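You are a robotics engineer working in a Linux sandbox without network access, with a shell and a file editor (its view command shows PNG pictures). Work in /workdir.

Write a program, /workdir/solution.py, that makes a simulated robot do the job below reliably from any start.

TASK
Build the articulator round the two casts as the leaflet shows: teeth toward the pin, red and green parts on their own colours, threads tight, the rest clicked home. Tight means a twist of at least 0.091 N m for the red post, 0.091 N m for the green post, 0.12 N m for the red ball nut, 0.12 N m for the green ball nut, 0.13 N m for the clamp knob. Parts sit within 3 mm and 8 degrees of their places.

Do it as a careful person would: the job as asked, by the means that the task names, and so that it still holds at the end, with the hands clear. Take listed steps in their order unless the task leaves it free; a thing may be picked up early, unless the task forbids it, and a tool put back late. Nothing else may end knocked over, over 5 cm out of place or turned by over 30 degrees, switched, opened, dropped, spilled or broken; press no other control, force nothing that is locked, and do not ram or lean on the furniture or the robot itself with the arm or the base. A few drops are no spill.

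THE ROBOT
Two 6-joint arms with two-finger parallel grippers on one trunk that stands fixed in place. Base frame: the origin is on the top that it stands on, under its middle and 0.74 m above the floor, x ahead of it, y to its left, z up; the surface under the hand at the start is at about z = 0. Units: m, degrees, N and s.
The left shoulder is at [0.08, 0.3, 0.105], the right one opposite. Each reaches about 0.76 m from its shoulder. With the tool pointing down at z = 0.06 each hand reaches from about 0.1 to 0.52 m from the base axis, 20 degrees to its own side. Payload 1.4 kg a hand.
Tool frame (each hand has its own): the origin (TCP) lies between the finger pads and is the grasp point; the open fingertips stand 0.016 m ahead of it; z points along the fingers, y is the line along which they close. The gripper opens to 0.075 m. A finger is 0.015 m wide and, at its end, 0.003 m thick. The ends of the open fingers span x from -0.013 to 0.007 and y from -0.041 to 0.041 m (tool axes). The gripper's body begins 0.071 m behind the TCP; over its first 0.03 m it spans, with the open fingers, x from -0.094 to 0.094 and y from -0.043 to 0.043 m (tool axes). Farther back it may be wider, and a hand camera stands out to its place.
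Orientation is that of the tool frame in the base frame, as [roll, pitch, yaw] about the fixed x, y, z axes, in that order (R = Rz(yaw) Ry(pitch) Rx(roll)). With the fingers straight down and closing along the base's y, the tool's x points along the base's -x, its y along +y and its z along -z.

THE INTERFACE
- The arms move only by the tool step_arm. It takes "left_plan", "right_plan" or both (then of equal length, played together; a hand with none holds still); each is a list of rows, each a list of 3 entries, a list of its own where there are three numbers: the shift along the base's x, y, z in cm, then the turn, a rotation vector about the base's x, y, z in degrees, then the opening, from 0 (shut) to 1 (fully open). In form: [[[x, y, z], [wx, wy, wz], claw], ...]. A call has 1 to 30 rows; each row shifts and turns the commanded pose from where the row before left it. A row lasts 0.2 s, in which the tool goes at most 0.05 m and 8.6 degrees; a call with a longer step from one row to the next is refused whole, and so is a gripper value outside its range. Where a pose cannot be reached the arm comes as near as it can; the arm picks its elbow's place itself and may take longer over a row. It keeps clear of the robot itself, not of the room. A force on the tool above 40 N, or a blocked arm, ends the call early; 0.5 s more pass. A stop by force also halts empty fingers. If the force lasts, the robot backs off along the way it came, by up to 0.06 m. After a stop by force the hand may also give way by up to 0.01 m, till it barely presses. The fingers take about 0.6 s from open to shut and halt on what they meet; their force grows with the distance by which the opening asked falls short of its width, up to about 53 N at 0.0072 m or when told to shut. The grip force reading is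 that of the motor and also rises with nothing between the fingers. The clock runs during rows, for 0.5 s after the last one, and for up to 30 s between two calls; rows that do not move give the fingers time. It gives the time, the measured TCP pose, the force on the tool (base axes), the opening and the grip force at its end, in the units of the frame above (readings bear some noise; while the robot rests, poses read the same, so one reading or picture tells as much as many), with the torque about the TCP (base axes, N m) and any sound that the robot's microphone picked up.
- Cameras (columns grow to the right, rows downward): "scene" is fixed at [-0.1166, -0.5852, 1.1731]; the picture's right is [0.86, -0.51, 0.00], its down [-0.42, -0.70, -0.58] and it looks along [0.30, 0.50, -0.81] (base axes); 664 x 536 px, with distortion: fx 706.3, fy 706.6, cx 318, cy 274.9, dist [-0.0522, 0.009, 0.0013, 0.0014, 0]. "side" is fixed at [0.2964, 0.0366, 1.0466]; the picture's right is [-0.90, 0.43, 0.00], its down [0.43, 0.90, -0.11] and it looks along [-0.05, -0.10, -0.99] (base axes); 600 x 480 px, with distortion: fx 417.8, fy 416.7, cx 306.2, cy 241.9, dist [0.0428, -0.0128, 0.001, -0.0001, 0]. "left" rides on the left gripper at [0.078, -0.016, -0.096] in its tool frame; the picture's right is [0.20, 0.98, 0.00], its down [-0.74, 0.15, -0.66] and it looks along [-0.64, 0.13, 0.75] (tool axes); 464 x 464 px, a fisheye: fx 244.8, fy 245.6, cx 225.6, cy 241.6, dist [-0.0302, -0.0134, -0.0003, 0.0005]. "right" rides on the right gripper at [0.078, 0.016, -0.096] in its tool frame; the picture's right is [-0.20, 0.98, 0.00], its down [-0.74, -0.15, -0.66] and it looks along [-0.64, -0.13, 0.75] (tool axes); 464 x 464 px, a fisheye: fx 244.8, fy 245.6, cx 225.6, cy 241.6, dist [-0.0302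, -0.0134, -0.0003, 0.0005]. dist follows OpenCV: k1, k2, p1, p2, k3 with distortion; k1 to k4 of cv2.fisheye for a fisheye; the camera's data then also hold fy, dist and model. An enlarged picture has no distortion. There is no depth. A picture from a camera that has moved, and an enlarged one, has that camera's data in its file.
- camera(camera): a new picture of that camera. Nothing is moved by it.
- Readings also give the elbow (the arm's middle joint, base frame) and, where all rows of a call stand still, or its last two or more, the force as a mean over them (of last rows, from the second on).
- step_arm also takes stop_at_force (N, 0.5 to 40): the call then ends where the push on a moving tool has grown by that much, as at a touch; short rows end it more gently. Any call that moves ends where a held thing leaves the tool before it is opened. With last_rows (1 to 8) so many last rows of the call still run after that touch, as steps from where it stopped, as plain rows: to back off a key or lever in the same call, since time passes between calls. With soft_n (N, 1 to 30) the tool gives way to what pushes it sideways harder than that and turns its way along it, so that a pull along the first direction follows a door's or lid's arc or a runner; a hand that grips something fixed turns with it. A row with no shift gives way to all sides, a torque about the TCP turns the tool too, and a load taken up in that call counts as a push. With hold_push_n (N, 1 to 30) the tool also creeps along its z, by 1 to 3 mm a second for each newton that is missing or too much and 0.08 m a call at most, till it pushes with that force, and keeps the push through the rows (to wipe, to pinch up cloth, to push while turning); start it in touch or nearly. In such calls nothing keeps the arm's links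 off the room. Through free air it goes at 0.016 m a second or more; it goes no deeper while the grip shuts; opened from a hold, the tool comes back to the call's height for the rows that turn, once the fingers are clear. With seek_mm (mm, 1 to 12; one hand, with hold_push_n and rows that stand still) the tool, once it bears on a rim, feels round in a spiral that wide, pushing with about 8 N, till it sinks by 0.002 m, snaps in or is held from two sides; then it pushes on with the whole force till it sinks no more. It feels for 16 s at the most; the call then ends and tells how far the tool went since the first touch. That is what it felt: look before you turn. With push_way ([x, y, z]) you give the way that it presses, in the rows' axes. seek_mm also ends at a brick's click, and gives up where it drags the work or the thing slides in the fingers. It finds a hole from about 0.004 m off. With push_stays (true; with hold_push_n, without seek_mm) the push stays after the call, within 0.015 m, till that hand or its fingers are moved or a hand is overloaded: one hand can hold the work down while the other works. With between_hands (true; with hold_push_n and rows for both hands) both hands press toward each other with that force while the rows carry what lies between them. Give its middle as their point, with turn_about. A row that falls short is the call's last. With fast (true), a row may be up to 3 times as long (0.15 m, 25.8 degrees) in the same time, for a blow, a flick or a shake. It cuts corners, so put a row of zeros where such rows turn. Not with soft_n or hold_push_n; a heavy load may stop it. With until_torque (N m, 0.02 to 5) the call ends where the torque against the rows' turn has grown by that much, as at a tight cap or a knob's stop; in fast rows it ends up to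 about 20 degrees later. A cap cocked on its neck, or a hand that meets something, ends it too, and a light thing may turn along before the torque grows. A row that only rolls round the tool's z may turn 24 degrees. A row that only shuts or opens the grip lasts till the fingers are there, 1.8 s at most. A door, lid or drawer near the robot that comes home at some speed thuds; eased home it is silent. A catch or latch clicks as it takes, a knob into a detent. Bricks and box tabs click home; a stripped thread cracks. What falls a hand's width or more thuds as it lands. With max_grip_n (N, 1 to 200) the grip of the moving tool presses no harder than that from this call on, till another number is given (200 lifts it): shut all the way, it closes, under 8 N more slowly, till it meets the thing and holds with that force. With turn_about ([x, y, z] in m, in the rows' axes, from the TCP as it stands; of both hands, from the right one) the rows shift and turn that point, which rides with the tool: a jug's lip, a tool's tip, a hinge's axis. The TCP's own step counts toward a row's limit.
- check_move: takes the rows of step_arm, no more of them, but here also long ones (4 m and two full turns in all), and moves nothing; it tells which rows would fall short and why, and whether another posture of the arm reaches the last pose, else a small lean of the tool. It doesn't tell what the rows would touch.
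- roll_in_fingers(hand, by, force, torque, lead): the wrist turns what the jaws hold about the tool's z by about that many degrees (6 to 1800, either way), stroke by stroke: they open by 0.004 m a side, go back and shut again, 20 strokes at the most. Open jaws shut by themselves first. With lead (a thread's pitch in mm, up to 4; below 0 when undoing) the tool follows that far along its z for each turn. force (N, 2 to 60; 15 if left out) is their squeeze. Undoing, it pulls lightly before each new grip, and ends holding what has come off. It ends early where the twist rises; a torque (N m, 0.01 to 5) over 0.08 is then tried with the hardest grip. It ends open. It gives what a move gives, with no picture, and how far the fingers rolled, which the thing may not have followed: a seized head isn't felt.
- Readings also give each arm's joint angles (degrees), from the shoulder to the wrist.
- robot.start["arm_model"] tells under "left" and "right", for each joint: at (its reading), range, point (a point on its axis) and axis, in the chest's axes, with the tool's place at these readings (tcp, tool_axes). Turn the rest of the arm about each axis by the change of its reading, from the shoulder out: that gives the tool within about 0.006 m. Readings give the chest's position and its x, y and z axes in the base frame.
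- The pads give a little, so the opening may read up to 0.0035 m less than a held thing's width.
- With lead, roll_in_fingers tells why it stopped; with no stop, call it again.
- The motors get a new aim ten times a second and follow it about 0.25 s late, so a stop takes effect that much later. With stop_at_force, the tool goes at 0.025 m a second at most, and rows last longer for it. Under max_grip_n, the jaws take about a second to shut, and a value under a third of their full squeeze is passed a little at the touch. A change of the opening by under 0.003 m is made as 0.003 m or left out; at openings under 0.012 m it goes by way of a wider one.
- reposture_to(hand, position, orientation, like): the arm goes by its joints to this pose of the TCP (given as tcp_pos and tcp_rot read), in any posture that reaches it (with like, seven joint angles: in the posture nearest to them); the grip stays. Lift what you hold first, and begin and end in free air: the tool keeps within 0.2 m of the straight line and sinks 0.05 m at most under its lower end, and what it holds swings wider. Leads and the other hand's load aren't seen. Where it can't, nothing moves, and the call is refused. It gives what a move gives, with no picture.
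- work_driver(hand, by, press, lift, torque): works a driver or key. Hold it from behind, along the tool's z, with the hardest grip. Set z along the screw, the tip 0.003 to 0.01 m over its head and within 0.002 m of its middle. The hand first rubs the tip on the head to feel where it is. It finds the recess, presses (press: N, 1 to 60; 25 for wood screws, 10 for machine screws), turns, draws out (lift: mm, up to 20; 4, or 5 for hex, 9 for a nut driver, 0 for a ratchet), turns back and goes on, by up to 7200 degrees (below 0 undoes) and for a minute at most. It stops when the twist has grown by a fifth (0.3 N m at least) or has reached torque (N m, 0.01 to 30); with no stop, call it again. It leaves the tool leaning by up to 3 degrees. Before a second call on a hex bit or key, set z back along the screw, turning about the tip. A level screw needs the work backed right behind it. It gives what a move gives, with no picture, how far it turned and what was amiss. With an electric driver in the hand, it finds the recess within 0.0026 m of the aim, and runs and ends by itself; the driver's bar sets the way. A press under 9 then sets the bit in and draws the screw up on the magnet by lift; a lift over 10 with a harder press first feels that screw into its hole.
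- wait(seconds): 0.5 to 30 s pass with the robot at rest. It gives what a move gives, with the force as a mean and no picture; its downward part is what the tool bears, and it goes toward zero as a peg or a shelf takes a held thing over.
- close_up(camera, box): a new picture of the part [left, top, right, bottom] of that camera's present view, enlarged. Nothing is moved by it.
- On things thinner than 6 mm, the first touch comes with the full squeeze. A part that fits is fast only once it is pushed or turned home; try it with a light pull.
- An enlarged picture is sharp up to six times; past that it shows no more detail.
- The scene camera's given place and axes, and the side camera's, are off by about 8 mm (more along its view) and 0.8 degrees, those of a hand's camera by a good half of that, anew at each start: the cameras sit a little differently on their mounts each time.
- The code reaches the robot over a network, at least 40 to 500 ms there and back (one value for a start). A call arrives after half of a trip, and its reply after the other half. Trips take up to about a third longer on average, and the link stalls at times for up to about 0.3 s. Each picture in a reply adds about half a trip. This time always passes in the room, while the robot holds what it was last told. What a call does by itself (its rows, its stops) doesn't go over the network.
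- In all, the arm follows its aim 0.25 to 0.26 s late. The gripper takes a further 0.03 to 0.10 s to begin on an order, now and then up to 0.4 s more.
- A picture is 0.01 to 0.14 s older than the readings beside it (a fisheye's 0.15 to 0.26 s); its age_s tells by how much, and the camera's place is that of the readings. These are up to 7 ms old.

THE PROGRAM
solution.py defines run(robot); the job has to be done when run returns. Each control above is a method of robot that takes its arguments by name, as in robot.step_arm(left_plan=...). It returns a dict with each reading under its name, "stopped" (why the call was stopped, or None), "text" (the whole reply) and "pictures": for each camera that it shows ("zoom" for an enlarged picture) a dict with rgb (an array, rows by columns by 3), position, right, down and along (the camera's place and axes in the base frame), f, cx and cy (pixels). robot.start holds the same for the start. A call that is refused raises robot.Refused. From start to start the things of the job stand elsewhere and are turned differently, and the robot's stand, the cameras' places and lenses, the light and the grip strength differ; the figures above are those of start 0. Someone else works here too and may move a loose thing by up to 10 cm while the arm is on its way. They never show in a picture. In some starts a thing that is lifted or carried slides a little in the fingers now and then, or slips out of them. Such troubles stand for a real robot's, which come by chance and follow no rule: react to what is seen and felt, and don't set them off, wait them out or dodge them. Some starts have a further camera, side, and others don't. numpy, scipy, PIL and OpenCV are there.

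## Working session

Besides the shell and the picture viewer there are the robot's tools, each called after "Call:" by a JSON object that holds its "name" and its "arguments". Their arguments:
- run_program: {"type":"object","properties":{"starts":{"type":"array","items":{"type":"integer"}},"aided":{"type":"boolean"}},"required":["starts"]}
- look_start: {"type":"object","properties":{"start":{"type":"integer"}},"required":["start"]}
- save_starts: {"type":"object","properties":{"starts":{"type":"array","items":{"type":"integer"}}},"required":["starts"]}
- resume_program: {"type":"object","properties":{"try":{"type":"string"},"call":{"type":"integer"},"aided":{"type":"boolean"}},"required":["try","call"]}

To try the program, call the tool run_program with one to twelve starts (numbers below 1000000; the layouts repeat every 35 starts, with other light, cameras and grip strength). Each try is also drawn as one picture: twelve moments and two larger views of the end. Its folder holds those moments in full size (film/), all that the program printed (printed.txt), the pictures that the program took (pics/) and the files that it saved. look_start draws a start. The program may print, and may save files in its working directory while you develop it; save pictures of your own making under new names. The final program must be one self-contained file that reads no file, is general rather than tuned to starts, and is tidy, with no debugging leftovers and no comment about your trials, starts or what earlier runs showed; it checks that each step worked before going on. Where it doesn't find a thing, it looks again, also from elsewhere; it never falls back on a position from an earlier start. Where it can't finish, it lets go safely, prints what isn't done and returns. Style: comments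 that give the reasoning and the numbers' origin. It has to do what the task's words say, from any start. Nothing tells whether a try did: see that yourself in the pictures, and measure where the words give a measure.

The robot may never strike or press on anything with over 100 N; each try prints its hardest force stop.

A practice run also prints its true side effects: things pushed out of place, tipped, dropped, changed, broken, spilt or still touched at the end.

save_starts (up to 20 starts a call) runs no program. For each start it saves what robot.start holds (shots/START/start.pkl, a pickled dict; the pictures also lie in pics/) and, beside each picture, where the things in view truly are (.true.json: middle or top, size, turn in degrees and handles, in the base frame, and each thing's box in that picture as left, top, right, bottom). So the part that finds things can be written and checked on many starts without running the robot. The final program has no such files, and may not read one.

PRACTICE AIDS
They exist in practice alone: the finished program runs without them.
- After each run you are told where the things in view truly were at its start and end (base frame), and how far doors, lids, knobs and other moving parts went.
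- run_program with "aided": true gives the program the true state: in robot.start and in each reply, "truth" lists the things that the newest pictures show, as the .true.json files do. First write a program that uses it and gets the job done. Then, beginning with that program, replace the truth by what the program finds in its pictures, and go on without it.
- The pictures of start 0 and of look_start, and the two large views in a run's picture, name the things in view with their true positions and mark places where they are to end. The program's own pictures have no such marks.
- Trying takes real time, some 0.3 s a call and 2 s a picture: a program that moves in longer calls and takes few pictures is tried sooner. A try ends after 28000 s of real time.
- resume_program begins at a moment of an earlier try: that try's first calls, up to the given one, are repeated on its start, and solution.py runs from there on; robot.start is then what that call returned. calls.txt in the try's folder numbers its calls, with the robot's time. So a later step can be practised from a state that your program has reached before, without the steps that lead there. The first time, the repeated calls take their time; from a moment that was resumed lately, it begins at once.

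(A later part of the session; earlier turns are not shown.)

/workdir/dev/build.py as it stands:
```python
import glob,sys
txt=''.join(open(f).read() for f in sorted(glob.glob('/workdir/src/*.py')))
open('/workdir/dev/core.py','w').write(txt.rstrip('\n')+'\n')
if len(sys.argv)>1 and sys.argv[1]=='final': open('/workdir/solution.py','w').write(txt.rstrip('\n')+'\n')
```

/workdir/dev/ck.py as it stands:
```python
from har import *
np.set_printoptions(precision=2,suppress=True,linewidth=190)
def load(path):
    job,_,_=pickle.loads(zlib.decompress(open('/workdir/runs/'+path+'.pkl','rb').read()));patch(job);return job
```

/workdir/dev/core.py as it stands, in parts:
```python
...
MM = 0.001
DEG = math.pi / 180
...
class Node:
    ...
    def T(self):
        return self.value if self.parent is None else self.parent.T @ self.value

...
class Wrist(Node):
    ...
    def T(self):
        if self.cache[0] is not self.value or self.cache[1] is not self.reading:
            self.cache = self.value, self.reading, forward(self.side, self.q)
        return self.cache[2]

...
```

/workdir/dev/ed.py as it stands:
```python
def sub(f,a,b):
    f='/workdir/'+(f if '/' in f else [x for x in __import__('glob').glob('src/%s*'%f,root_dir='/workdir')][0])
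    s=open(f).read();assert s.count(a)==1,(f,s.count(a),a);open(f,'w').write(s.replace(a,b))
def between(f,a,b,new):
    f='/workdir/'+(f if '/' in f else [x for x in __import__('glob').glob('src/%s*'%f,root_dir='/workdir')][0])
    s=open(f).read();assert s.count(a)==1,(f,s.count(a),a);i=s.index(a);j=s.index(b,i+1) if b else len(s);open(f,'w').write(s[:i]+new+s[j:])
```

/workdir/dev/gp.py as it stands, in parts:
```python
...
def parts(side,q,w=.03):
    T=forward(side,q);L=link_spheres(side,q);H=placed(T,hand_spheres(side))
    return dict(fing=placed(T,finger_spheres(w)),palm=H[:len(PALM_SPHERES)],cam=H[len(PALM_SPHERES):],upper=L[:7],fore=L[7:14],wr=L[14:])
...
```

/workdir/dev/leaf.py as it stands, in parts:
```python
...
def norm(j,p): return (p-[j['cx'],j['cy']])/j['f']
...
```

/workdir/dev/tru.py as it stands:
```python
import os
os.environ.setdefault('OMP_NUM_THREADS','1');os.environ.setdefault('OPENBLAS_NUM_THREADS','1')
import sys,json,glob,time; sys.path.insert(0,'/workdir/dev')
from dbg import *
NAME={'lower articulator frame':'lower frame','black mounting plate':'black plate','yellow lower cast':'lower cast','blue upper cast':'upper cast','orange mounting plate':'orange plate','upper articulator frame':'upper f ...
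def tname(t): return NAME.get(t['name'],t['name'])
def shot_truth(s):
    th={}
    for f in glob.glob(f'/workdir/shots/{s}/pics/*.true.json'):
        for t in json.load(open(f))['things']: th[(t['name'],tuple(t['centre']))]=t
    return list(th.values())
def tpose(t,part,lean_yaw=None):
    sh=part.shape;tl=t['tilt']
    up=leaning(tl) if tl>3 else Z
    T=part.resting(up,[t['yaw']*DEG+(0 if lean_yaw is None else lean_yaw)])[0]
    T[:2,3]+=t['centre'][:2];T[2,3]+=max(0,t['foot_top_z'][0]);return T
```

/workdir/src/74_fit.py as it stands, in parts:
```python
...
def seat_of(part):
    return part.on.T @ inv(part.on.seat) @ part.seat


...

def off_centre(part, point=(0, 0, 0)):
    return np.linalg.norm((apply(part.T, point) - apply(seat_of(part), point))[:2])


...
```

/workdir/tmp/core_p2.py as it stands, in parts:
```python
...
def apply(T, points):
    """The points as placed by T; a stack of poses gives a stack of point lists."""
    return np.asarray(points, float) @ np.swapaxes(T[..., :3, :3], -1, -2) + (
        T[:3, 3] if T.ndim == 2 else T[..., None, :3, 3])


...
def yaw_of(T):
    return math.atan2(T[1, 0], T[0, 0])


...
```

```bash
cd /workdir; cat src/64_bench.py src/60_find.py
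```

```text
# ======================================================================================
# The bench: all that is known of the parts, kept up to date by looking.
# ======================================================================================

LIKELY, SURE = 0.33, 0.5                                # true parts score 0.5 to 0.85, look-alikes under 0.4
FOUND = 0.36                                            # the share of its edges that shows a part to be there
TILE = 0.12                                             # half the side of a square that one picture covers
TILES = [np.array([x, y, 0]) for x in (0.045, 0.215, 0.385, 0.53) for y in np.linspace(-0.595, 0.595, 8)]
SELF_GAP, SHYNESS = 3 * MM, 15 * MM                     # the extra room left to the robot: at least, and if possible
CAP = 0.02                                              # clearances beyond this are of no interest


def square_around(half):
    return at_height(square_of(1)[[0, 2, 6, 8]] * half, 0)


class Bench:
    def __init__(self, robot):
        self.robot, self.belief, self.room = robot, Belief(), Room()
        self.arms = [Arm(robot, self.belief, side) for side in SIDES]
        self.arms[0].partner, self.arms[1].partner = self.arms[::-1]
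        self.fixed = [Camera(robot, self.belief, name) for name in robot.start["pictures"] if name not in SIDES]
        self.parts = kit()
        self.frame, self.rack = self.parts[0], Part("rack", rack(), WOOD, (0, 0, 0))
        # Big parts are sought first, since they calibrate the camera and carry or hide small ones.
        self.things = sorted(self.parts + [self.rack], key=lambda part: (part.small, -part.shape.radius))

    def located(self, but=()):
        return [part for part in self.things if (self.frame if part.home else part).score >= LIKELY and part not in but]

    def missing(self):
        return [part for part in self.things if part.score < SURE and not part.home]

    def bodies(self, but=()):
        return self.located(but) + [body for arm in self.arms for body in arm.fingers]

    def assembly(self, but=()):
        return [part for part in self.parts if part.home and part not in but]

    def blockers(self, camera):
        """The spheres of the robot that may stand in a camera's way. Fingers have shapes of their own."""
        return np.vstack([STAND_SPHERES, PLATE_SPHERES] + [
            placed(arm.wrist.T, PALM_SPHERES) if camera is arm.camera else arm.spheres(arm.wrist.q) for arm in self.arms])

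    def look(self, camera, points, margin=0.0):
        view = camera.look(points, margin)
        if view is not None:
            view.blockers = self.blockers(camera)
        return view

    def glimpse(self, camera):
        rgb = self.robot.camera(camera=camera.name)["pictures"][camera.name]["rgb"]
        self.room.glimpse(camera, rgb, np.vstack([self.blockers(camera)] + [
            placed(arm.wrist.T, finger_spheres(arm.width)) for arm in self.arms]))

    def observe(self, view, group, least=FOUND, **options):
        """Fits a group of bodies to a view, and believes the result if enough of their edges is found.
        Returns the share found, or None where too little of them is in view to tell."""
        found, count = fit(self.belief, view, group, self.bodies(), **options).sum(0)
        share = found / max(count, 1) * (self.belief.surprise() < 5)
        if count >= 14 and share >= least:
            self.belief.accept()
        else:
            self.belief.reject()
        return share if count >= 14 else None

    def admit(self, view, part, T, score):
        """Takes a pose for a part that was found in a view, and forgets any other."""
        for twin in self.located([part]):
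            if twin.name == part.name and np.linalg.norm(twin.T[:3, 3] - T[:3, 3]) < 0.02:
                return
        part.cramped *= np.linalg.norm((T - part.T)[:3, 3]) < 0.02
        part.parent, part.value, part.score = None, T, score
        self.belief.add(part, free_spread(T, 0.1, 2 * MM if part.small else 0.5 * MM))
        self.observe(view, [part], least=0.1, reach=5, slide=False)

    def reconsider(self, camera, part):
        """Takes a near look at a part that might be lying another way than it seemed to."""
        view = part.mark and self.look(camera, apply(part.T, part.shape.hull), 0.012)
        if view:
            others = self.bodies([part])
            trials = [trial(view, part, T, others) for T in [part.T] + look_alikes(view, part)]
            worth = [score and score + mark_shown(view, part, T, others) for score, T in trials]
            if max(worth) > max(worth[0] + 0.1, 0.25 + LIKELY):
                self.admit(view, part, trials[np.argmax(worth)][1], part.score)

    def turn_rack(self):
        """Its board looks the same either way round; the red post tells which end is which."""
        middle = self.rack.shape.middle
        turned = self.rack.T @ pose(middle, rot(Z * math.pi)) @ pose(-middle)
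        if self.parts[1].score >= LIKELY and np.linalg.norm((turned - self.parts[1].T)[:2, 3]) < 0.02:
            self.rack.value = turned

    def recheck(self, view):
        """Fits the parts that a view should show, and doubts the loose ones that it does not."""
        shown = [part for part in self.located() if part.parent in (None, self.frame) and
                 view.shows(view.project(apply(part.T, part.shape.hull))).mean() > (0.9 if part.small else 0.5)]
        # All together they place the camera more surely than any one of them does.
        sure = [part for part in shown if part.score >= SURE or part.home]
        if sure and (self.observe(view, sure, least=0.5, rounds=2) or 1) < 0.5 and len(sure) > 2:
            self.doubt_camera(view.camera)
            self.observe(view, sure, least=0.5, rounds=2)
        for part in shown:
            if not part.home:
                self.belief.loosen(part, [1.5 * MM, 1.5 * MM, 0, 0, 0, 1 * DEG])
                share = self.observe(view, [part])
                if share is not None:
                    part.score += 0.4 * (share * colour_match(view, part, self.bodies([part])) - part.score)

    def doubt_camera(self, camera):
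        """For when pictures disagree with what was believed: a wrong fit may have misled the filter."""
        if camera.wrist is None:
            self.belief.loosen(camera.mount, np.repeat([4 * MM, 0.4 * DEG], 3))
        else:
            self.belief.loosen(camera.wrist, 0.5 * Wrist.SPREAD)

    def search(self, view, centre, parts, thorough=False):
        """Looks for parts in the square round a point of the bench."""
        above = from_above(view, centre, TILE)
        for part in parts:
            grey = part.colour in (WHITE, STEEL)
            alike = [other for other in self.located([part]) if other.score >= SURE and not thorough
                     and (grey or part.colour in other.shape.colours)]
            free = above.valid & ~silhouette(above.project, alike, above.valid.shape, 3)
            poses = suggestions(above, part, part.rests if thorough else part.rests[:part.usual], free)
            for T in itertools.islice(poses, 10 if thorough else 5):
                T = self.lifted_clear(view, part, T)
                score, T = trial(view, part, T, self.bodies([part]))
                score *= 0.85 ** sum(np.linalg.norm(dud - T[:3, 3]) < 0.02 for dud in part.duds)
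                if score > max(part.score + 0.03, LIKELY) and not self.room.on_leaflet(T):
                    self.admit(view, part, T, score)
                if part.score > 0.62:
                    break

    def lifted_clear(self, view, part, T):
        """A small part that seems to lie within a big one really lies on it, nearer to the eye."""
        middle = apply(T, part.shape.middle)
        slant = (view.T[:3, 3] - middle) / (view.T[2, 3] - middle[2])
        carriers = [other for other in self.located([part]) if not other.small]
        for rise in (0.016, 0.013, 0.010, 0.008) if part.small else ():
            level = self.level_under(middle + slant * rise, carriers, rise + 0.003)
            if abs(level - rise) < 1.4 * MM:
                return slid_to(view, part, T, level)
        return T

    @staticmethod
    def level_under(point, bodies, height):
        """The height of the first surface that lies under a point, from that height down."""
        return max(0.0, height - first_hit(bodies, np.r_[point[:2], height], -Z[None])[0][0])

    def allow_for_nudge(self, part):
        """Whatever stands loose may have been pushed a little since it was last seen."""
        self.belief.loosen(part, [3 * MM, 3 * MM, 0, 0, 0, 2 * DEG])

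    def rest_on_support(self, part):
        """A part that seems to end just above or below a surface rests on it."""
        corners = apply(part.T, part.shape.hull)
        lowest = corners[corners[:, 2].argmin()]
        gap = self.level_under(lowest, self.located([part]), lowest[2] + 4 * MM) - lowest[2]
        if abs(gap) < 3.5 * MM:
            self.belief.state(part, lowest, Z, gap, 0.5 * MM)

    def touching(self, part, shift, reach):
        """The loose parts that come within reach of a part when they are shifted, the nearest first."""
        gaps = [(part.shape.distance(apply(inv(part.T) @ shifted(other.T, shift), other.shape.spheres[:, :3])).min(), other)
                for other in self.located([part]) if other.parent is None and other.grips is not None
                and (reach or other.small and not part.small)]
        return [other for gap, other in sorted(gaps, key=lambda item: item[0]) if gap < reach]

    def settle(self, part, height=0.0):
        """Takes a part to sit on the articulator, at that height over its seat."""
        part.parent, part.value = self.frame, shifted(part.seat, Z * height)
        play = 0.7 * MM if part.loose else 0.2 * MM
        self.belief.add(part, [play, play, 0.3 * MM + abs(height) / 3, 0.2 * DEG, 0.2 * DEG, play / 0.04])

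    def start_afresh(self):
        """Pictures from one place err alike, so they must not add up to a false certainty."""
        self.belief.loosen(self.frame, [1 * MM, 1 * MM, 0, 0, 0, 0.7 * DEG])
        for part in self.assembly([self.frame]):
            self.settle(part)

    def clearance(self, spheres, but=()):
        """The least distance from each list of spheres to the bench and all on it, up to CAP."""
        flat = spheres.reshape(-1, 4)
        points, radii = flat[:, :3], flat[:, 3]
        gaps = np.minimum(self.room.distance(points) - radii, CAP)
        for body in dict.fromkeys(self.located(but) + self.assembly(but)):
            T, shape = body.T, body.shape
            near = np.flatnonzero(((points - apply(T, shape.middle)) ** 2).sum(1) < (shape.radius + radii + CAP) ** 2)
            local = apply(inv(T), points[near])
            outside = np.linalg.norm(np.maximum(np.maximum(shape.low - local, local - shape.high), 0), axis=1)
            close = outside < radii[near] + CAP
            near = near[close]
            if len(near):
                gaps[near] = np.minimum(gaps[near], np.maximum(shape.distance(local[close]), outside[close] - 1e-9) - radii[near])
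        return gaps.reshape(spheres.shape[:-1]).min(-1)

    @staticmethod
    def robot_besides(arm, q):
        """The spheres of the stand, and of the other arm in a posture, whose place is less sure."""
        return np.vstack([KEEP_OUT, np.vstack([arm.partner.spheres(q), arm.partner.ends(q)[::4]]) + (0, 0, 0, 0.01)])

    def arm_clearances(self, arm, q, ends, robot, but):
        """For a stack of postures, and the spheres of the fingers in tool axes: how far the hand and the
        links are from all things, and how far they and the fingers are from the robot. The robot goes by
        its readings when it refuses a pose, so it must keep clear of itself by these too."""
        gaps = []
        for angles in (q - arm.wrist.value[:6], q):
            tools, links = forward(arm.side, angles), link_spheres(arm.side, angles)
            hand, tips = placed(tools, hand_spheres(arm.side)), placed(tools, ends[..., ::3, :])
            outer = np.concatenate([hand, links[:, 4:]], 1)
            gaps += [gap_between(outer, robot), gap_between(tips, robot)]
        for spheres, own in ((hand, links[:, :9]), (tips, links[:, :7])):
            gaps.append((np.linalg.norm(spheres[:, :, None, :3] - own[:, None, :, :3], axis=3)
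                         - spheres[:, :, None, 3] - own[:, None, :, 3]).min((1, 2)))
        return self.clearance(outer, but), np.min(gaps, 0)

    def moving_clearances(self, arm, q):
        """For a stack of postures: how far an arm and its load are from all things, and how far from
        where the robot might stop them for its own sake, or has done so."""
        robot = self.robot_besides(arm, arm.partner.wrist.q)
        things, robot = self.arm_clearances(arm, q, arm.own_ends(), robot, [arm.load])
        return np.array([np.min([things, robot - SELF_GAP, self.clearance(arm.ends(q), [arm.load]), wrist_room(q)], 0),
                         np.minimum(robot - SHYNESS, 0.1 * (arm.from_shunned(q) - 8 * DEG)).clip(None, CAP)])


# ======================================================================================
# Finding parts. A picture is redrawn as if the camera looked straight down, so that a part looks
# much the same wherever it lies, and the edges of each way that it can lie are slid over it.
# ======================================================================================

PLAN_SCALE = 0.7 * MM                                   # per pixel on the bench


def from_above(view, centre, half):
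    """The square round a point of the bench, as the same eye would see it looking straight down."""
    eye, size = view.T[:3, 3], round(2 * half / PLAN_SCALE)
    camera = Node(inv(view.T) @ pose(eye, TOOL_DOWN), view.camera)
    focal = eye[2] / PLAN_SCALE
    middle = size / 2 - ((centre - eye) @ TOOL_DOWN)[:2] / PLAN_SCALE
    grid = np.stack(np.meshgrid(np.arange(size), np.arange(size)), -1)
    ground = eye + np.dstack([(grid - middle) / focal, np.ones((size, size))]) @ TOOL_DOWN * eye[2]
    source = view.project(ground.reshape(-1, 3)).reshape(size, size, 2)
    above = View(sample(view.image, source[..., 0], source[..., 1]), focal, middle, camera, 1.0, blur=0.4)
    coarse = ground[::6, ::6]
    seen = view.unblocked(coarse.reshape(-1, 3)).reshape(coarse.shape[:2]) & (coarse[..., 0] > BENCH_EDGE)
    above.valid = view.shows(source) & (cv2.resize(seen.astype(np.uint8), (size, size)) > 0)
    return above


def silhouette(project, bodies, shape, margin):
    """The pixels of a picture of that shape which bodies cover, grown by a margin."""
    mask = np.zeros(shape, np.uint8)
    for body in bodies:
        T = body.T
        for corners in body.shape.corners:
            cv2.fillConvexPoly(mask, cv2.convexHull(project(apply(T, corners)).round().astype(np.int32)), 1)
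    return cv2.dilate(mask, np.ones((2 * margin + 1, 2 * margin + 1))) > 0


def colour_match(view, body, others):
    """How well the faces of a body, away from their edges, have the colours that they should."""
    corners = view.project(apply(body.T, body.shape.hull))
    low, high = corners.min(0).clip(0, view.size - 9), corners.max(0).clip(9, view.size)
    step = max(1.5, math.sqrt(np.prod(high - low)) / 24)
    u, v = np.meshgrid(np.arange(low[0], high[0], step), np.arange(low[1], high[1], step))
    _, colours, numbers = first_hit([body, *others], view.T[:3, 3], view.rays(np.c_[u.ravel(), v.ravel()]))
    colours = np.where(numbers == 0, colours, NONE).reshape(u.shape)
    total = weight = 0.0
    for colour in set(colours.ravel().tolist()) - {NONE, ANY}:
        inside = ndimage.binary_erosion(colours == colour)
        if inside.sum() > 3:                            # small faces count for more than their area
            total += math.sqrt(inside.sum()) * sample(view.face_likeness(colour), u, v)[inside].mean()
            weight += math.sqrt(inside.sum())
    return total / weight if weight else 0.0


def suggestions(above, part, rests, free):
    """Poses of a part that suit a picture from above, the best first. Its middle is sought only where
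    the free pixels hold enough of its colour, or of edges if it is as grey as the bench."""
    shape, found = part.shape, []
    shrink = 2 if shape.radius < 0.055 else 4
    content = above.plain_edges() if part.colour in (WHITE, STEEL) else above.face_likeness(part.colour)
    size = round(min(1.5 * shape.radius, 0.035) / PLAN_SCALE) | 1
    likely = (cv2.blur(content * free, (size, size)) > 0.07) & above.valid
    places = np.argwhere(likely[::shrink, ::shrink])[:, ::-1]
    for up in rests if len(places) else ():
        upright = abs(up[2]) > 0.999
        turn = 2 * math.pi / (part.spins if upright else 1)
        # Its rim turns by no more than the edge maps forgive, which is two of their pixels either way.
        count = 1 if upright and part.spins == ROUND else round(turn * shape.radius / (4.5 * shrink * PLAN_SCALE))
        # Over a window this wide, parallax moves its top against its foot by no more than that either.
        window = min(0.25, 6 * shrink * PLAN_SCALE * above.T[2, 3] / np.ptp(shape.hull @ up))
        windows = (places - places.min(0)) * shrink * PLAN_SCALE // window
        for number in np.unique(windows, axis=0):
            here = places[(windows == number).all(1)]
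            middle = (here.min(0) + here.max(0)) // 2
            for T in part.resting(up, np.arange(count) * turn / count):
                mark = apply(T, shape.middle_of(part.colour))
                body = Body(shape, shifted(T, above.on_level(middle * shrink, mark[2]) - mark))
                scores = Edges(above, body, [body], 3.0 * shrink, everywhere=True).slide(here - middle, shrink)
                for _ in range(2):
                    best = here[scores.argmax()]
                    found.append((scores.max(), shifted(T, above.on_level(best * shrink, mark[2]) - mark)))
                    scores[np.abs(here - best).max(1) * shrink * PLAN_SCALE < 0.015] = 0
    found.sort(key=lambda item: -item[0])
    kept = []                                           # no more than three tries at one place
    for score, T in found:
        middle = apply(T, shape.middle)
        if score > max(0.3, 0.6 * found[0][0]) and sum(np.linalg.norm(middle - other) < 0.015 for other in kept) < 3:
            kept.append(middle)
            yield T


def lies_flat(T):
    return np.abs(T[2, :3]).max() > 0.99


def free_spread(T, place, height):
    """Standard deviations for a part that rests on something. One that leans may lean more or less."""
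    return [place, place, height] + [(0.5 if lies_flat(T) else 9) * DEG] * 2 + [8 * DEG]


def lowest_of(part, T):
    return apply(T, part.shape.hull)[:, 2].min()


def slid_to(view, part, T, level):
    """The pose that looks the same in a view, but rests on a surface at that level."""
    sight = view.T[:3, 3] - apply(T, part.shape.middle)
    return shifted(T, sight / sight[2] * (level - lowest_of(part, T)))


def look_alikes(view, part):
    """The poses that a part's present one is mistaken for from afar: turned about, or either side up."""
    middle = apply(part.T, part.shape.middle)
    turns = yaw_of(part.T) + np.array([0, math.pi][:1 + (part.spins == 1)])
    poses = [T for up in part.rests if abs(up[2]) > 0.999 and up @ part.T[2, :3] < 0.99 for T in part.resting(up, turns)]
    if part.spins == 1 or part.T[2, 2] ** 2 < 0.99:
        poses.append(pose(rotation=rot(Z * math.pi)) @ part.T)
    return [slid_to(view, part, shifted(T, middle - apply(T, part.shape.middle)), lowest_of(part, part.T)) for T in poses]


def mark_shown(view, part, T, others):
    """How well the edges of a part's mark show: 0.4 or more where it is, and under 0.15 where it is not."""
    body = Body(part.shape, T)
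    edges = Edges(view, body, [body, *others], 2.0)
    near = np.linalg.norm(edges.points / MM - part.mark[:3], axis=1) < part.mark[3]
    if near.sum() < 6:
        return 0.25
    edges.measure(3)
    return edges.misses(2.0)[2][near].mean()


def trial(view, part, T, others):
    """Fits a part by itself, from a pose. Returns a score from 0 to 1, and the pose."""
    belief, body = Belief(), Body(part.shape, T)
    belief.add(body, free_spread(T, 2 * MM, 4 * MM))
    (found, count), = fit(belief, view, [body], others, reach=8, slide=False)
    if found < 0.25 * count:
        return 0.0, T
    whole = Edges(view, body, [body], everywhere=True, blocked=False).due.sum()
    score = found / (0.6 * count + 0.4 * whole + 4) * colour_match(view, body, others)
    return score, slid_to(view, part, body.T, lowest_of(part, T))
```

```bash
cd /workdir; cat dev/p2.py; cat dev/why.py; cat dev/har.py; cat tmp/p2_all.txt | cut -c1-260
```

```text
# offline walk through the plans from a survey checkpoint
from ck import *
from p1 import desc
def walk(path):
    job=load(path);B=job.bench;o=[];t0=time.process_time()
    for a in B.arms: B.belief.move_arm(a.wrist,a.reading_for(a.parking))
    def put(a,q): B.belief.move_arm(a.wrist,a.reading_for(q))
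    def goto(a,q,w):
        if not a.room(q)>-2*DEG: w.append('!REACH');return
        put(a.partner,a.partner.parking)
        try:
            path=plan_route(B,a,q);g=B.moving_clearances(a,path)
            if g[1].min()<-0.005: w.append('shy%.0f'%(g[1].min()/MM))
        except Setback: w.append('!ROUTE')
        put(a,q)
    def carry(p,seat,w):
        m=plan_move(B,p,seat)
        if m is None: return None
        q=inverse(m.arm.side,p.T@m.take);g=B.arm_clearances(m.arm,q[None],finger_spheres(opening_for(m.width)),B.robot_besides(m.arm,m.arm.partner.parking),[p])[1][0]
        if g<.016: w.append('tight%.0f'%(g/MM))
        w.append(('' if seat is not None else '<'+p.name+'>')+desc(m,p));a=m.arm;a.opening=a.width=float(opening_for(m.width))
        goto(a,job.above(a,p,p.T@m.take),w);put(a,inverse_leaning(a.side,shifted(p.T@m.take,Z*(DRAW+.005))))
        a.load=p;a.opening=0;a.width=m.width;p.parent=a.wrist;p.value=inv(m.take)
        goto(a,inverse_leaning(a.side,shifted(m.place,Z*(p.travel+.025 if m.final else STANDOFF))),w)
        if m.final:
            put(a,inverse_leaning(a.side,shifted(m.place,Z*(p.travel+.012))));drop=p.travel+.012
            later=[inverse_leaning(a.side,shifted(a.wrist.T,Z*r)) for r in(-drop,-drop/2,0,.04)]
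            later=np.vstack([s(q) for q in later if not np.isnan(q).any() for s in(a.spheres,a.ends)]);sight=unit(p.T[:3,3]-a.camera.T[:3,3])
            path=plan_viewpoint(B,a.partner,p,sight,later)
            if path is None: w.append('!VIEW')
            else:
                e=(forward(a.partner.side,path[-1])@a.partner.camera.mount.value)[:3,3]-p.T[:3,3];an=angle_between(-e,sight)/DEG
                if np.linalg.norm(e)>.4 or not 35<an<145: w.append('v%.0f/%.0f'%(np.linalg.norm(e)*100,an))
        a.load=None;p.parent=None;p.value=m.place@inv(m.take);a.opening=a.width=float(opening_for(m.width))
        if m.final: put(a,job.above(a,p,m.place))
        return m
    def fetch(p,w,early):
        for k in range(10):
            if early and not gets_hemmed_in(B,p): return
            riders=B.touching(B.frame,-3*MM*Z,0)+B.touching(p,-3*MM*Z,0)
            if any(carry(x,None,w) for x in riders if x is not p): continue
            m=carry(p,None if early else seat_of(p),w)
            if m is not None:
                if m.final: return
            elif p.cramped<2 or not any(carry(x,None,w) for x in B.touching(p,0,.03)):
                if p.cramped==3: w.append('!NONE');return
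                p.cramped+=1;B.room.give_way(p.T[:3,3]);w.append('gw')
        w.append('!LOOP')
    for p in B.parts[3:]:
        if p.score>=LIKELY and np.linalg.norm((p.T-B.frame.T)[:2,3])<.25 and not B.parts[1].home:
            w=[];fetch(p,w,True)
            if w: o.append('EARLY '+p.name+' '+','.join(w))
    for p in B.parts[1:]:
        if p.home: continue
        w=[]
        if p.score<LIKELY: w.append('!UNSEEN')
        else: fetch(p,w,False)
        p.score=1;B.settle(p,0)
        try:
            if p.thread:
                a,wd,T=plan_strokes(B,p,seat_of(p));w.append('%s%d/%.0f'%(a.side[0],5*len(T)-5,angle_between(T[0,:3,2],-Z)/DEG))
            elif not p.loose:
                a,T=plan_push(B,p);t=angle_between(T[:3,2],-Z)/DEG
                if t>1: w.append('p%.0f'%t)
        except Setback: w.append('!STROKE')
        p.home=True
        if any(c in ','.join(w) for c in('!','gw','shy','<','tight')) or len(w)>3 or '-v' in sys.argv: o.append(p.name.replace('ball ','')+' '+','.join(w))
    print(path,'%.0fs'%(time.process_time()-t0),' | '.join(o),flush=True)
if __name__=='__main__':
    for p in sys.argv[1:]:
        if p[0]!='-': walk(p)
from ck import *
def why(B,p,T,lift=DRAW,n=int(os.environ.get("N",8))):
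    places=spun(p,T);g=p.grips
    for arm in B.arms:
        sp,gr=np.nonzero(np.abs(places[:,2,:3]@g.pose[:,:3,1].T)<(0.2 if p.spins==ROUND else .75))
        pr=tool_prices(B,arm,p,places[sp],g.pose[gr],g.width[gr],lift,False);k=np.flatnonzero(np.isfinite(pr));k=k[pr[k].argsort()]
        print(arm.side,len(k))
        for j in k[::max(1,len(k)//n)]:
            tool=places[sp[j]]@g.pose[gr[j]];q=inverse(arm.side,tool)[None];loc=finger_spheres(opening_for(g.width[gr[j]]));f=placed(tool,loc)[None]
            th,ro=B.arm_clearances(arm,q,loc,B.robot_besides(arm,arm.partner.parking),[p])
            print(' price %.1f tilt %.0f'%(pr[j],angle_between(tool[:3,2],-Z)/DEG),(q[0]/DEG).round(),'fingers %.1f beside %.1f things %.1f robot %.1f own %.1f'%(B.clearance(f,[p])[0]/MM,min(B.clearance(f+(0,0,r,0),[p])[0] for r in(.005,.02,.04))/MM,th[0]/MM,ro[0]/MM,(p.shape.distance(apply(g.pose[gr[j]],loc[:,:3]))-loc[:,3]).min()/MM))
if __name__=='__main__':
    job=load(sys.argv[1]);B=job.bench;p=B.parts[int(sys.argv[2])];why(B,p,p.T);print('seat');why(B,p,seat_of(p),p.travel+SHORT)
from tru import *
import zlib,traceback,functools
G=dict(robot=None,calls=0,clock=0,n=0,log=None,truth={},depth=0,pics=True)
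def log(*a):
    G['log'].write('%6.1f %s%s\n'%(G['clock'],' '*G['depth'],' '.join(str(x) for x in a)));G['log'].flush()
def f1(v): return '['+' '.join('%.1f'%x for x in np.ravel(v))+']'
class Proxy:
    def __getstate__(s): return {}
    def __setstate__(s,d): pass
    def __getattr__(s,n):
        if n.startswith('__'): raise AttributeError(n)
        a=getattr(G['robot'],n)
        if n in('start','Refused'): return a
        def call(**k):
            G['calls']+=1;r=a(**k)
            G['clock']=r.get('clock',G['clock']) or G['clock']
            if n=='close_up': G['piccall']=G['calls']
            if 'truth' in r: G['last_truth']=r['truth']
            if n not in('close_up','camera'):
              for l in r['text'].split('\n'):
                if l.strip() and not any(l.startswith(x) for x in('clock','left_','right_','chest')) and 'joints allow' not in l and 'stops so far' not in l: log('>>',l[:300])
            return r
        return call
def true_all():
    out={}
    for c in('scene','side','left','right'):
        if c in G['robot'].start['pictures'] or G.get('resumed'):
            try: r=Proxy().camera(camera=c)
            except Exception: continue
            for t in r.get('truth',[]): out[(t['name'],tuple(np.round(t['centre'],2)))]=t
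            if G.get('quick',True) and c=='side': break
    return list(out.values())
def true_rel(name):
    if not G['aided']: return
    th=true_all();F=[t for t in th if tname(t)=='lower frame']
    if not F: return
    F=F[0];sh=G['job'].bench.frame.shape;T=pose(F['centre'],rot(Z*F['yaw']*DEG))@pose(-sh.middle);T[2,3]=0
    for t in th:
        if tname(t)==name: log('TRUE',name,'rel',f1(apply(inv(T),t['centre'])/MM),'yaw %.0f tilt %.0f'%(wrapped((t['yaw']-F['yaw'])*DEG)/DEG,t['tilt']),'z',f1(np.array(t['foot_top_z'])/MM),'frame',f1(np.array(F['centre'][:2])/MM),F['yaw'])
def wrap(cls,name,before=None,after=None):
    f=getattr(cls,name)
    @functools.wraps(f)
    def g(*a,**k):
        if before:
            m=before(*a,**k)
            if m is not None: log(name,m)
        G['depth']+=1
        try: r=f(*a,**k)
        finally: G['depth']-=1
        if after:
            m=after(r,*a,**k)
            if m is not None: log(name,'=',m)
        return r
    setattr(cls,name,g)
def nm(b): return getattr(b,'name','finger')
def st(a): return 'p%s F%s Mz%.2f w%.1f'%(f1(a.wrist.T[:3,3]/MM),f1(a.force),a.torque[2],a.width/MM)
def install_logging():
    obs=Bench.observe
    def observe(s,view,group,*a,**k):
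        B=[b.T for b in group];C=view.T;rej=s.belief.reject;acc=s.belief.accept;info={}
        def note(ok):
            info['su']=s.belief.surprise();info['d']=difference(inv(view.T)@group[0].T,inv(C)@B[0]);info['ok']=ok
            if G['pics'] and (G.get('phase')!='survey'):
                G['n']+=1
                with open('obs.pkl','ab') as f: pickle.dump((G['n'],G.get('piccall'),view.camera.name,view.camera.neutral,view.T,[(nm(b),b.T) for b in group],B,[(nm(b),b.T) for b in s.bodies() if b not in group],view.focal,view.centre,view.blockers),f)
                cv2.imwrite('ov/%04d.jpg'%G['n'],overlay(view,group,s.bodies(),1,'%d %s %s'%(G['n'],nm(group[0]),'' if ok else 'REJ')),[1,88])
        s.belief.reject=lambda:(note(False),rej());s.belief.accept=lambda:(note(True),acc())
        try: r=obs(s,view,group,*a,**k)
        finally: del s.belief.reject,s.belief.accept
        if G.get('phase')!='survey': log('see#%d'%G['n'],view.camera.name[:2],nm(group[0]),'-' if r is None else '%.2f'%r,'su%.1f'%info['su'],'d%s %.1f'%(f1(C[:3,:3]@info['d'][:3]/MM),np.linalg.norm(info['d'][3:])/DEG),'' if info['ok'] else 'REJ')
        return r
    Bench.observe=observe
    wrap(Bench,'admit',before=lambda s,v,p,T,sc:'%s %s %.2f at %s'%(v.camera.name,p.name,sc,f1(apply(T,p.shape.middle)/MM)))
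    pm=core.plan_move
    def plan_move(b,p,*a,**k):
        t=time.process_time();m=pm(b,p,*a,**k)
        log('plan',p.name,'NONE' if m is None else '%s final=%s tilt %.0f>%.0f take%s q%s>%s'%(m.arm.side,m.final,angle_between((p.T@m.take)[:3,2],-Z)/DEG,angle_between(m.place[:3,2],-Z)/DEG,f1(apply(m.take,TIP)/MM),(inverse(m.arm.side,p.T@m.take)/DEG).round().astype(int),(inverse(m.arm.side,m.place)/DEG).round().astype(int)),'%.1fs'%(time.process_time()-t));return m
    core.plan_move=plan_move
    wrap(Hands,'travel',after=lambda r,s,a,q:'%s %s'%(a.side,st(a)))
    wrap(Hands,'close_in',after=lambda r,s,a,goal,pt,*x:'J2 %.2f rest %s tilt %.1f %s'%(r/DEG,f1((apply(goal(),pt)-apply(a.wrist.T,pt)-a.point_jacobian(apply(a.wrist.T,pt))[:3,1]*r)/MM),np.linalg.norm(difference(goal(),a.wrist.T)[3:5])/DEG,st(a)))
    wrap(Arm,'creep',after=lambda r,a,t:f1(t/DEG))
    wrap(Arm,'sink',after=lambda r,a,*x,**k:st(a))
    def seat(r,s,p,*c):
        d=np.sqrt(np.diag(s.belief.doubt(p,p.on,p.T[:3,3])))[:3]
        return '%s h %.1f off %s sd %s tilt %.1f'%(r,height_of(p)/MM,f1((p.T[:2,3]-seat_of(p)[:2,3])/MM),f1(d/MM),angle_between(p.T[:3,2],Z)/DEG)
    wrap(Fitter,'see_seat',after=seat)
    wrap(Fitter,'witnesses',after=lambda r,s,a,p,*x:'%s eye %s q%s'%([c.name for c in r],f1((r[0].T[:3,3]-p.T[:3,3])/MM),(a.partner.wrist.q/DEG).round().astype(int)))
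    wrap(Fitter,'see_articulator',after=lambda r,s,c,p=None:'%s %s yaw %.1f'%(c.name,r,yaw_of(s.bench.frame.T)/DEG))
    for n in('pick','set_down'): wrap(Hands,n,before=lambda s,m,p:p.name)
    wrap(Fitter,'mate',before=lambda s,m,p:p.name)
    wrap(Job,'clear_hands',before=lambda s,**k:'')
    wrap(Room,'give_way',before=lambda s,p:f1(p/MM))
    wrap(Job,'find',before=lambda s,p:p.name)
    wrap(Fitter,'push_home',before=lambda s,p:p.name,after=lambda r,s,p:'click %s'%p.clicked)
    wrap(Fitter,'tighten',before=lambda s,p:p.name,after=lambda r,s,p:'turned %.0f'%(p.turned/DEG))
    wrap(Fitter,'check_seat',before=lambda s,a,p,*x:true_rel(p.name),after=lambda r,s,a,p,*x:'h %.1f'%(height_of(p)/MM))
    wrap(Job,'install',after=lambda r,s,p:true_rel(p.name))
    wrap(Arm,'follow',after=lambda r,a,*x,**k:st(a) if not r else None)
    wrap(Fitter,'stroke',after=lambda r,s,a,p,w,an,push=0,lim=0:'%.0f left %.0f push %d lim %.2f %s'%(an/DEG,turns_left(p)/DEG,push,lim,' '.join('%.2f'%x for x in r)))
    wrap(Arm,'send',after=lambda r,a,aims,**k:st(a) if G.get('verbose') or sys._getframe(2).f_code.co_name=='press' else None)
    snd=Arm.send
    def send(a,aims,**k):
        b=a.wrist.reading;r=snd(a,aims,**k)
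        with open('sends.pkl','ab') as f: pickle.dump((G['clock'],a.side,sys._getframe(1).f_code.co_name,sys._getframe(2).f_code.co_name,a.load is not None,b,np.array(aims),a.wrist.reading,r,a.force,a.torque),f)
        return r
    Arm.send=send
def checkpoint(job,tag):
    g,job.bench.room.glimpses=job.bench.room.glimpses,[]
    open('ck_%s.pkl'%tag,'wb').write(zlib.compress(pickle.dumps((job,G['calls'],G['n'])),1));job.bench.room.glimpses=g
    log('CHECKPOINT',tag,'call',G['calls'],'cpu %.0f'%time.process_time())
def check_survey(job,fix):
    B=job.bench;th=G['start_truth'] if G['aided'] else []
    if G['aided']:
        seen={(t['name'],tuple(np.round(t['centre'],2))):t for t in th+true_all()};th=list(seen.values())
    F=[t for t in th if tname(t)=='lower frame'];off=apply(B.frame.T,B.frame.shape.middle)-F[0]['centre'] if F and B.frame.score>0 else np.zeros(3)
    o=[]
    for p in B.things:
        c=[t for t in th if tname(t)==p.name];m=apply(p.T,p.shape.middle) if p.score>0 else np.full(3,9.)
        d=min([np.linalg.norm((m-off-t['centre'])[:2]) for t in c]) if c else -1e-3
        o.append('%s %.2f%s'%(p.name,p.score,' WRONG' if d>.02 else ''))
    log('SURVEY off',f1(off/MM),'; '.join(o))
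def patch(job):
    if not hasattr(job.bench.room,'yields'): job.bench.room.yields=np.zeros(job.bench.room.shape,np.uint8);job.bench.turn_rack()
    if not hasattr(job.bench.room,'foot'): job.bench.room.foot=np.full(job.bench.room.shape[1],np.inf)
    for a in job.bench.arms:
        if not hasattr(a,'shunned'): a.shunned=[]
        a.parking=np.array([95 if a.side=='left' else -95,6,63,80,0,0])*DEG
    for p,n in zip(job.bench.parts,kit()):
        for k,v in vars(n).items():
            if k not in('value','parent','on','score','home','turned','clicked','duds','cramped') or not hasattr(p,k): setattr(p,k,v)
def begin(robot,resume=None):
    G.update(robot=robot,log=open('log.txt','w'),aided='truth' in robot.start,start_truth=robot.start.get('truth'));os.makedirs('ov',exist_ok=True);install_logging()
    if resume:
        job,G['calls'],G['n']=pickle.loads(zlib.decompress(open(resume,'rb').read()));G['resumed']=True
        patch(job)
    else:
        job=Job(Proxy());G['phase']='survey';G['job']=job;job.survey();G['phase']=None;check_survey(job,True)
    G['job']=job;return job
def run_parts(job,upto=99,skip=(),attempts=4,room=True):
    core.ATTEMPTS=attempts;core.print=lambda *a:(log('SETBACK',*a),print('%.0f'%G['clock'],*a))
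    for k,p in enumerate(job.bench.parts[:upto]):
        if p.home or k in skip: continue
        checkpoint(job,'%02d'%k);log('=====',p.name)
        try:
            if k==1 and room: job.make_room()
            job.persist(p)
        except Exception:
            checkpoint(job,'fail');log('FAIL',traceback.format_exc());print('FAIL',p.name,traceback.format_exc().strip().split('\n')[-1]);break
    job.finish();log('END cpu %.0f rss %d'%(time.process_time(),__import__('resource').getrusage(0).ru_maxrss/1024))
030_start0/ck_01 40s EARLY black plate gw,gw,gw,!NONE | black plate !NONE
032_start17/ck_01 52s orange plate tight9,R t8>8,shy-11
031_start1/ck_01 49s guide pin R t23>22,!VIEW | clamp knob gw,gw,gw,!NONE,l200/0
032_start18/ck_01 46s cross bar <pin table>R* t0>0,R t8>8 | joint cap tight10,R* t27>0,R t15>15,p7
```

```bash
cd /workdir; for i in $(seq 56); do pgrep -f p2.py >/dev/null || break; sleep 10; done; cat tmp/p2_all.txt | cut -c1-300
```

```text
030_start0/ck_01 40s EARLY black plate gw,gw,gw,!NONE | black plate !NONE
032_start17/ck_01 52s orange plate tight9,R t8>8,shy-11
031_start1/ck_01 49s guide pin R t23>22,!VIEW | clamp knob gw,gw,gw,!NONE,l200/0
032_start18/ck_01 46s cross bar <pin table>R* t0>0,R t8>8 | joint cap tight10,R* t27>0,R t15>15,p7
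031_start2/ck_01 47s EARLY support pin <support pin>L* t1>0
032_start19/ck_01 43s cross bar <red ball nut>R* t8>8,R t1>0
030_start3/ck_01 45s cross bar <clamp knob>R* t19>7,R t0>0 | red nut R* t10>8,R t45>45,v51/75,r200/0 | pin table gw,gw,<joint cap>R* t0>0,gw,!NONE
033_start20/ck_01 52s clamp knob tight10,R t15>15,r200/0
031_start4/ck_01 39s 
032_start21/ck_01 43s EARLY pin table gw,gw | EARLY support pin <support pin>L* t29>30 | EARLY joint cap <joint cap>R* t9>38 | red nut gw,gw,R t38>52,r200/8 | orange plate tight12,R t30>30,shy-5
031_start5/ck_01 37s pin table R t2>0,!VIEW | guide pin R t30>30,!VIEW
033_start22/ck_01 40s cross bar <support pin>R* t0>0,L t23>23 | lower cast tight12,L* t1>0,L t8>7 | guide pin R t30>30,!VIEW
031_start6/ck_01 36s 
032_start23/ck_01 44s cross bar <support pin>L* t8>8,<red ball nut>L* t22>23,L t7>7
031_start7/ck_01 41s EARLY black plate gw,gw,gw,!NONE | black plate !NONE | lower cast tight10,L t14>15,shy-11,v44/98
032_start24/ck_01 43s EARLY support pin <support pin>L* t0>0 | cross bar <red ball nut>R* t7>8,R t8>7 | black plate tight11,L t1>0,shy-6
033_start8/ck_01 46s cross bar <clamp knob>L* t0>0,L t0>0 | black plate tight11,R t15>15,v41/26 | pin table gw,L* t34>8,R t37>52 | guide pin R t30>30,!VIEW
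032_start25/ck_01 38s 
031_start9/ck_01 51s 
032_start26/ck_01 37s lower cast gw,gw,gw,!NONE
032_start27/ck_01 38s black plate !UNSEEN
031_start10/ck_01 49s lower cast tight11,L* t6>7,shy-8,shy-5,L t0>0 | orange plate tight13,R t8>8,shy-13 | joint cap gw,R* t35>8,R t37>52
033_start28/ck_01 40s lower cast !UNSEEN | upper frame !UNSEEN
030_start11/ck_01 37s support pin gw,gw,gw,!NONE,p15
033_start29/ck_01 42s red nut gw,R* t0>0,R t45>45,r200/7 | green nut tight15,R* t9>15,R t45>45,r200/0
033_start12/ck_01 43s EARLY support pin <support pin>L* t23>23 | cross bar <clamp knob>L* t0>0,L t0>0 | green nut L* t26>30,L t38>52,v46/59,l200/0
033_start30/ck_01 32s pin table gw,gw,gw,!NONE | support pin !UNSEEN,p7
030_start13/ck_01 41s EARLY green ball nut <green ball nut>L* t31>30 | cross bar <clamp knob>L* t13>23,L t1>0
033_start32/ck_01 43s EARLY cross bar <cross bar>R* t7>7 | EARLY green ball nut gw,gw,<red post>R* t0>0,gw,!NONE | EARLY pin table gw,gw,gw,!NONE | green nut !NONE,r200/0 | pin table !NONE | support pin gw,gw,R* t30>30,R t45>45,p7
031_start14/ck_01 41s guide pin R t30>30,!VIEW
```

```bash
cd /workdir; for i in $(seq 20); do pgrep -f p2.py >/dev/null || break; sleep 10; done; tail -4 tmp/p2_all.txt | cut -c1-300; python3 - <<'E'
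import sys;sys.path.insert(0,'/workdir/dev')
from ed import *
sub('74','''def off_centre(part, point=(0, 0, 0)):
    return np.linalg.norm((apply(part.T, point) - apply(seat_of(part), point))[:2])''','''def off_centre(part):
    return np.linalg.norm((part.T - seat_of(part))[:2, 3])''')
E
python3 dev/build.py; cd dev; cat w2.py sv.py ck.py; for c in "030_start0/ck_01 6" "031_start1/ck_01 13" "030_start3/ck_01 7" "031_start7/ck_01 6" "032_start26/ck_01 8" "030_start11/ck_01 14" "033_start30/ck_01 7" "033_start32/ck_01 5" "033_start32/ck_01 7"; do set -- $c; python3 - $1 $2 <<'E'
from ck import *
job=load(sys.argv[1]);B=job.bench;p=B.parts[int(sys.argv[2])]
print(sys.argv[1],p.name,'score %.2f'%p.score,'at',(apply(p.T,p.shape.middle)/MM).round(),'up',(p.T[2,:3]).round(2),'yaw %.0f'%(yaw_of(p.T)/DEG),'frame',(B.frame.T[:2,3]/MM).round(),'%.0f'%(yaw_of(B.frame.T)/DEG))
E
done
```

```text
032_start15/ck_01 34s black plate !UNSEEN
033_start33/ck_01 50s support pin tight13,L* t30>30,R t37>52,p7
032_start16/ck_01 46s lower cast tight11,L* t15>15,L t7>7 | guide pin R t30>30,!VIEW
033_start34/ck_01 53s pin table R t30>30,!VIEW
from ck import *
def which(B,p,T,lift=DRAW,n=5):
    places=spun(p,T);g=p.grips
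    for arm in B.arms:
        sp,gr=np.nonzero(np.abs(places[:,2,:3]@g.pose[:,:3,1].T)<(0.2 if p.spins==ROUND else .75))
        pr=tool_prices(B,arm,p,places[sp],g.pose[gr],g.width[gr],lift,False);k=np.flatnonzero(np.isfinite(pr));k=k[pr[k].argsort()]
        print(arm.side,len(k));rows=[]
        for j in k:
            tool=places[sp[j]]@g.pose[gr[j]];q=inverse(arm.side,tool)[None];loc=finger_spheres(opening_for(g.width[gr[j]]));f=placed(tool,loc)[None]
            hand=placed(tool,hand_spheres(arm.side))[None];links=link_spheres(arm.side,q)
            d=dict(hand_stand=gap_between(hand,STAND_SPHERES)[0],hand_plate=gap_between(hand,PLATE_SPHERES)[0],f_stand=gap_between(f,STAND_SPHERES)[0],f_plate=gap_between(f,PLATE_SPHERES)[0],
              l_stand=gap_between(links[:,4:],STAND_SPHERES)[0],hand_own=gap_between(hand,links[0,:9])[0],f_own=gap_between(f,links[0,:7])[0])
            rows.append((min(d.values()),pr[j],angle_between(tool[:3,2],-Z)/DEG,(q[0]/DEG).round(),' '.join('%s %.0f'%(a,b/MM) for a,b in d.items()),B.clearance(f,[p])[0]/MM))
        rows.sort(key=lambda r:-r[0])
        for r in rows[:n]: print('  %.1f price %.1f tilt %.0f'%(r[0]/MM,r[1],r[2]),*r[3:])
job=load(sys.argv[1]);B=job.bench;p=B.parts[int(sys.argv[2])];print(p.T.round(3));which(B,p,p.T)
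# survey check against the saved truth
from ck import *
import json,glob
def check(path):
    job=load(path);B=job.bench;s=int(path.split('start')[1].split('/')[0])%35
    th={}
    for f in glob.glob('/workdir/shots/%d/pics/*.true.json'%s):
        t=json.load(open(f));t=t if isinstance(t,list) else t.get('things',t)
        for x in t: th[(x['name'],tuple(x['centre']))]=x
    th=list(th.values());F=[t for t in th if tname(t)=='lower frame'];off=apply(B.frame.T,B.frame.shape.middle)-F[0]['centre'] if F else 0
    o=[]
    for p in B.parts:
        c=[t for t in th if tname(t)==p.name];m=apply(p.T,p.shape.middle)
        if p.score<LIKELY: o.append(p.name+' unseen');continue
        if not c: continue
        t=min(c,key=lambda t:np.linalg.norm((m-off-t['centre'])[:2]));d=np.linalg.norm((m-off-t['centre'])[:2])
        if d>.02:
            if len(c)>1 or p.name!='joint cap': o.append('%s %.2f off %.0f'%(p.name,p.score,d/MM))
            continue
        if abs(angle_between(p.T[:3,2],Z)/DEG-t['tilt'])>25: o.append('%s %.2f tilt %.0f/%.0f'%(p.name,p.score,angle_between(p.T[:3,2],Z)/DEG,t['tilt']))
        if p.spins<3 and abs(wrapped(p.spins*(yaw_of(p.T)-t['yaw']*DEG)))/p.spins>10*DEG: o.append('%s %.2f yaw %.0f/%.0f'%(p.name,p.score,yaw_of(p.T)/DEG,t['yaw']))
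    d=np.linalg.norm((B.rack.T-B.parts[1].T)[:2,3])
    if d>.01: o.append('rack %.0f'%(d/MM))
    print(path,o)
for p in sys.argv[1:]: check(p)
from har import *
np.set_printoptions(precision=2,suppress=True,linewidth=190)
def load(path):
    job,_,_=pickle.loads(zlib.decompress(open('/workdir/runs/'+path+'.pkl','rb').read()));patch(job);return job
030_start0/ck_01 black plate score 0.66 at [137. 240.   7.] up [-0.   -0.01  1.  ] yaw 46 frame [294. 143.] -86
031_start1/ck_01 clamp knob score 0.50 at [ 509. -646.   11.] up [ 0.01 -0.67  0.74] yaw -102 frame [185.  30.] -156
030_start3/ck_01 pin table score 0.55 at [ 536. -418.    7.] up [ 0.02 -0.77  0.64] yaw -91 frame [ 308. -266.] -90
031_start7/ck_01 black plate score 0.80 at [150. 289.   7.] up [-0.    0.01  1.  ] yaw 108 frame [284. 219.] -92
032_start26/ck_01 lower cast score 0.60 at [137. 341.  16.] up [-0.01  0.    1.  ] yaw -94 frame [296. 138.] -100
030_start11/ck_01 support pin score 0.80 at [ 143. -335.    7.] up [-0.   -1.    0.01] yaw -11 frame [311. -79.] -84
033_start30/ck_01 pin table score 0.69 at [579. -28.   4.] up [0.01 0.   1.  ] yaw 0 frame [316. 221.] -86
033_start32/ck_01 green ball nut score 0.69 at [ 391. -358.    8.] up [-0.   -1.    0.01] yaw 69 frame [ 292. -276.] -92
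033_start32/ck_01 pin table score 0.70 at [ 120. -257.    6.] up [-0. -0.  1.] yaw 0 frame [ 292. -276.] -92
```

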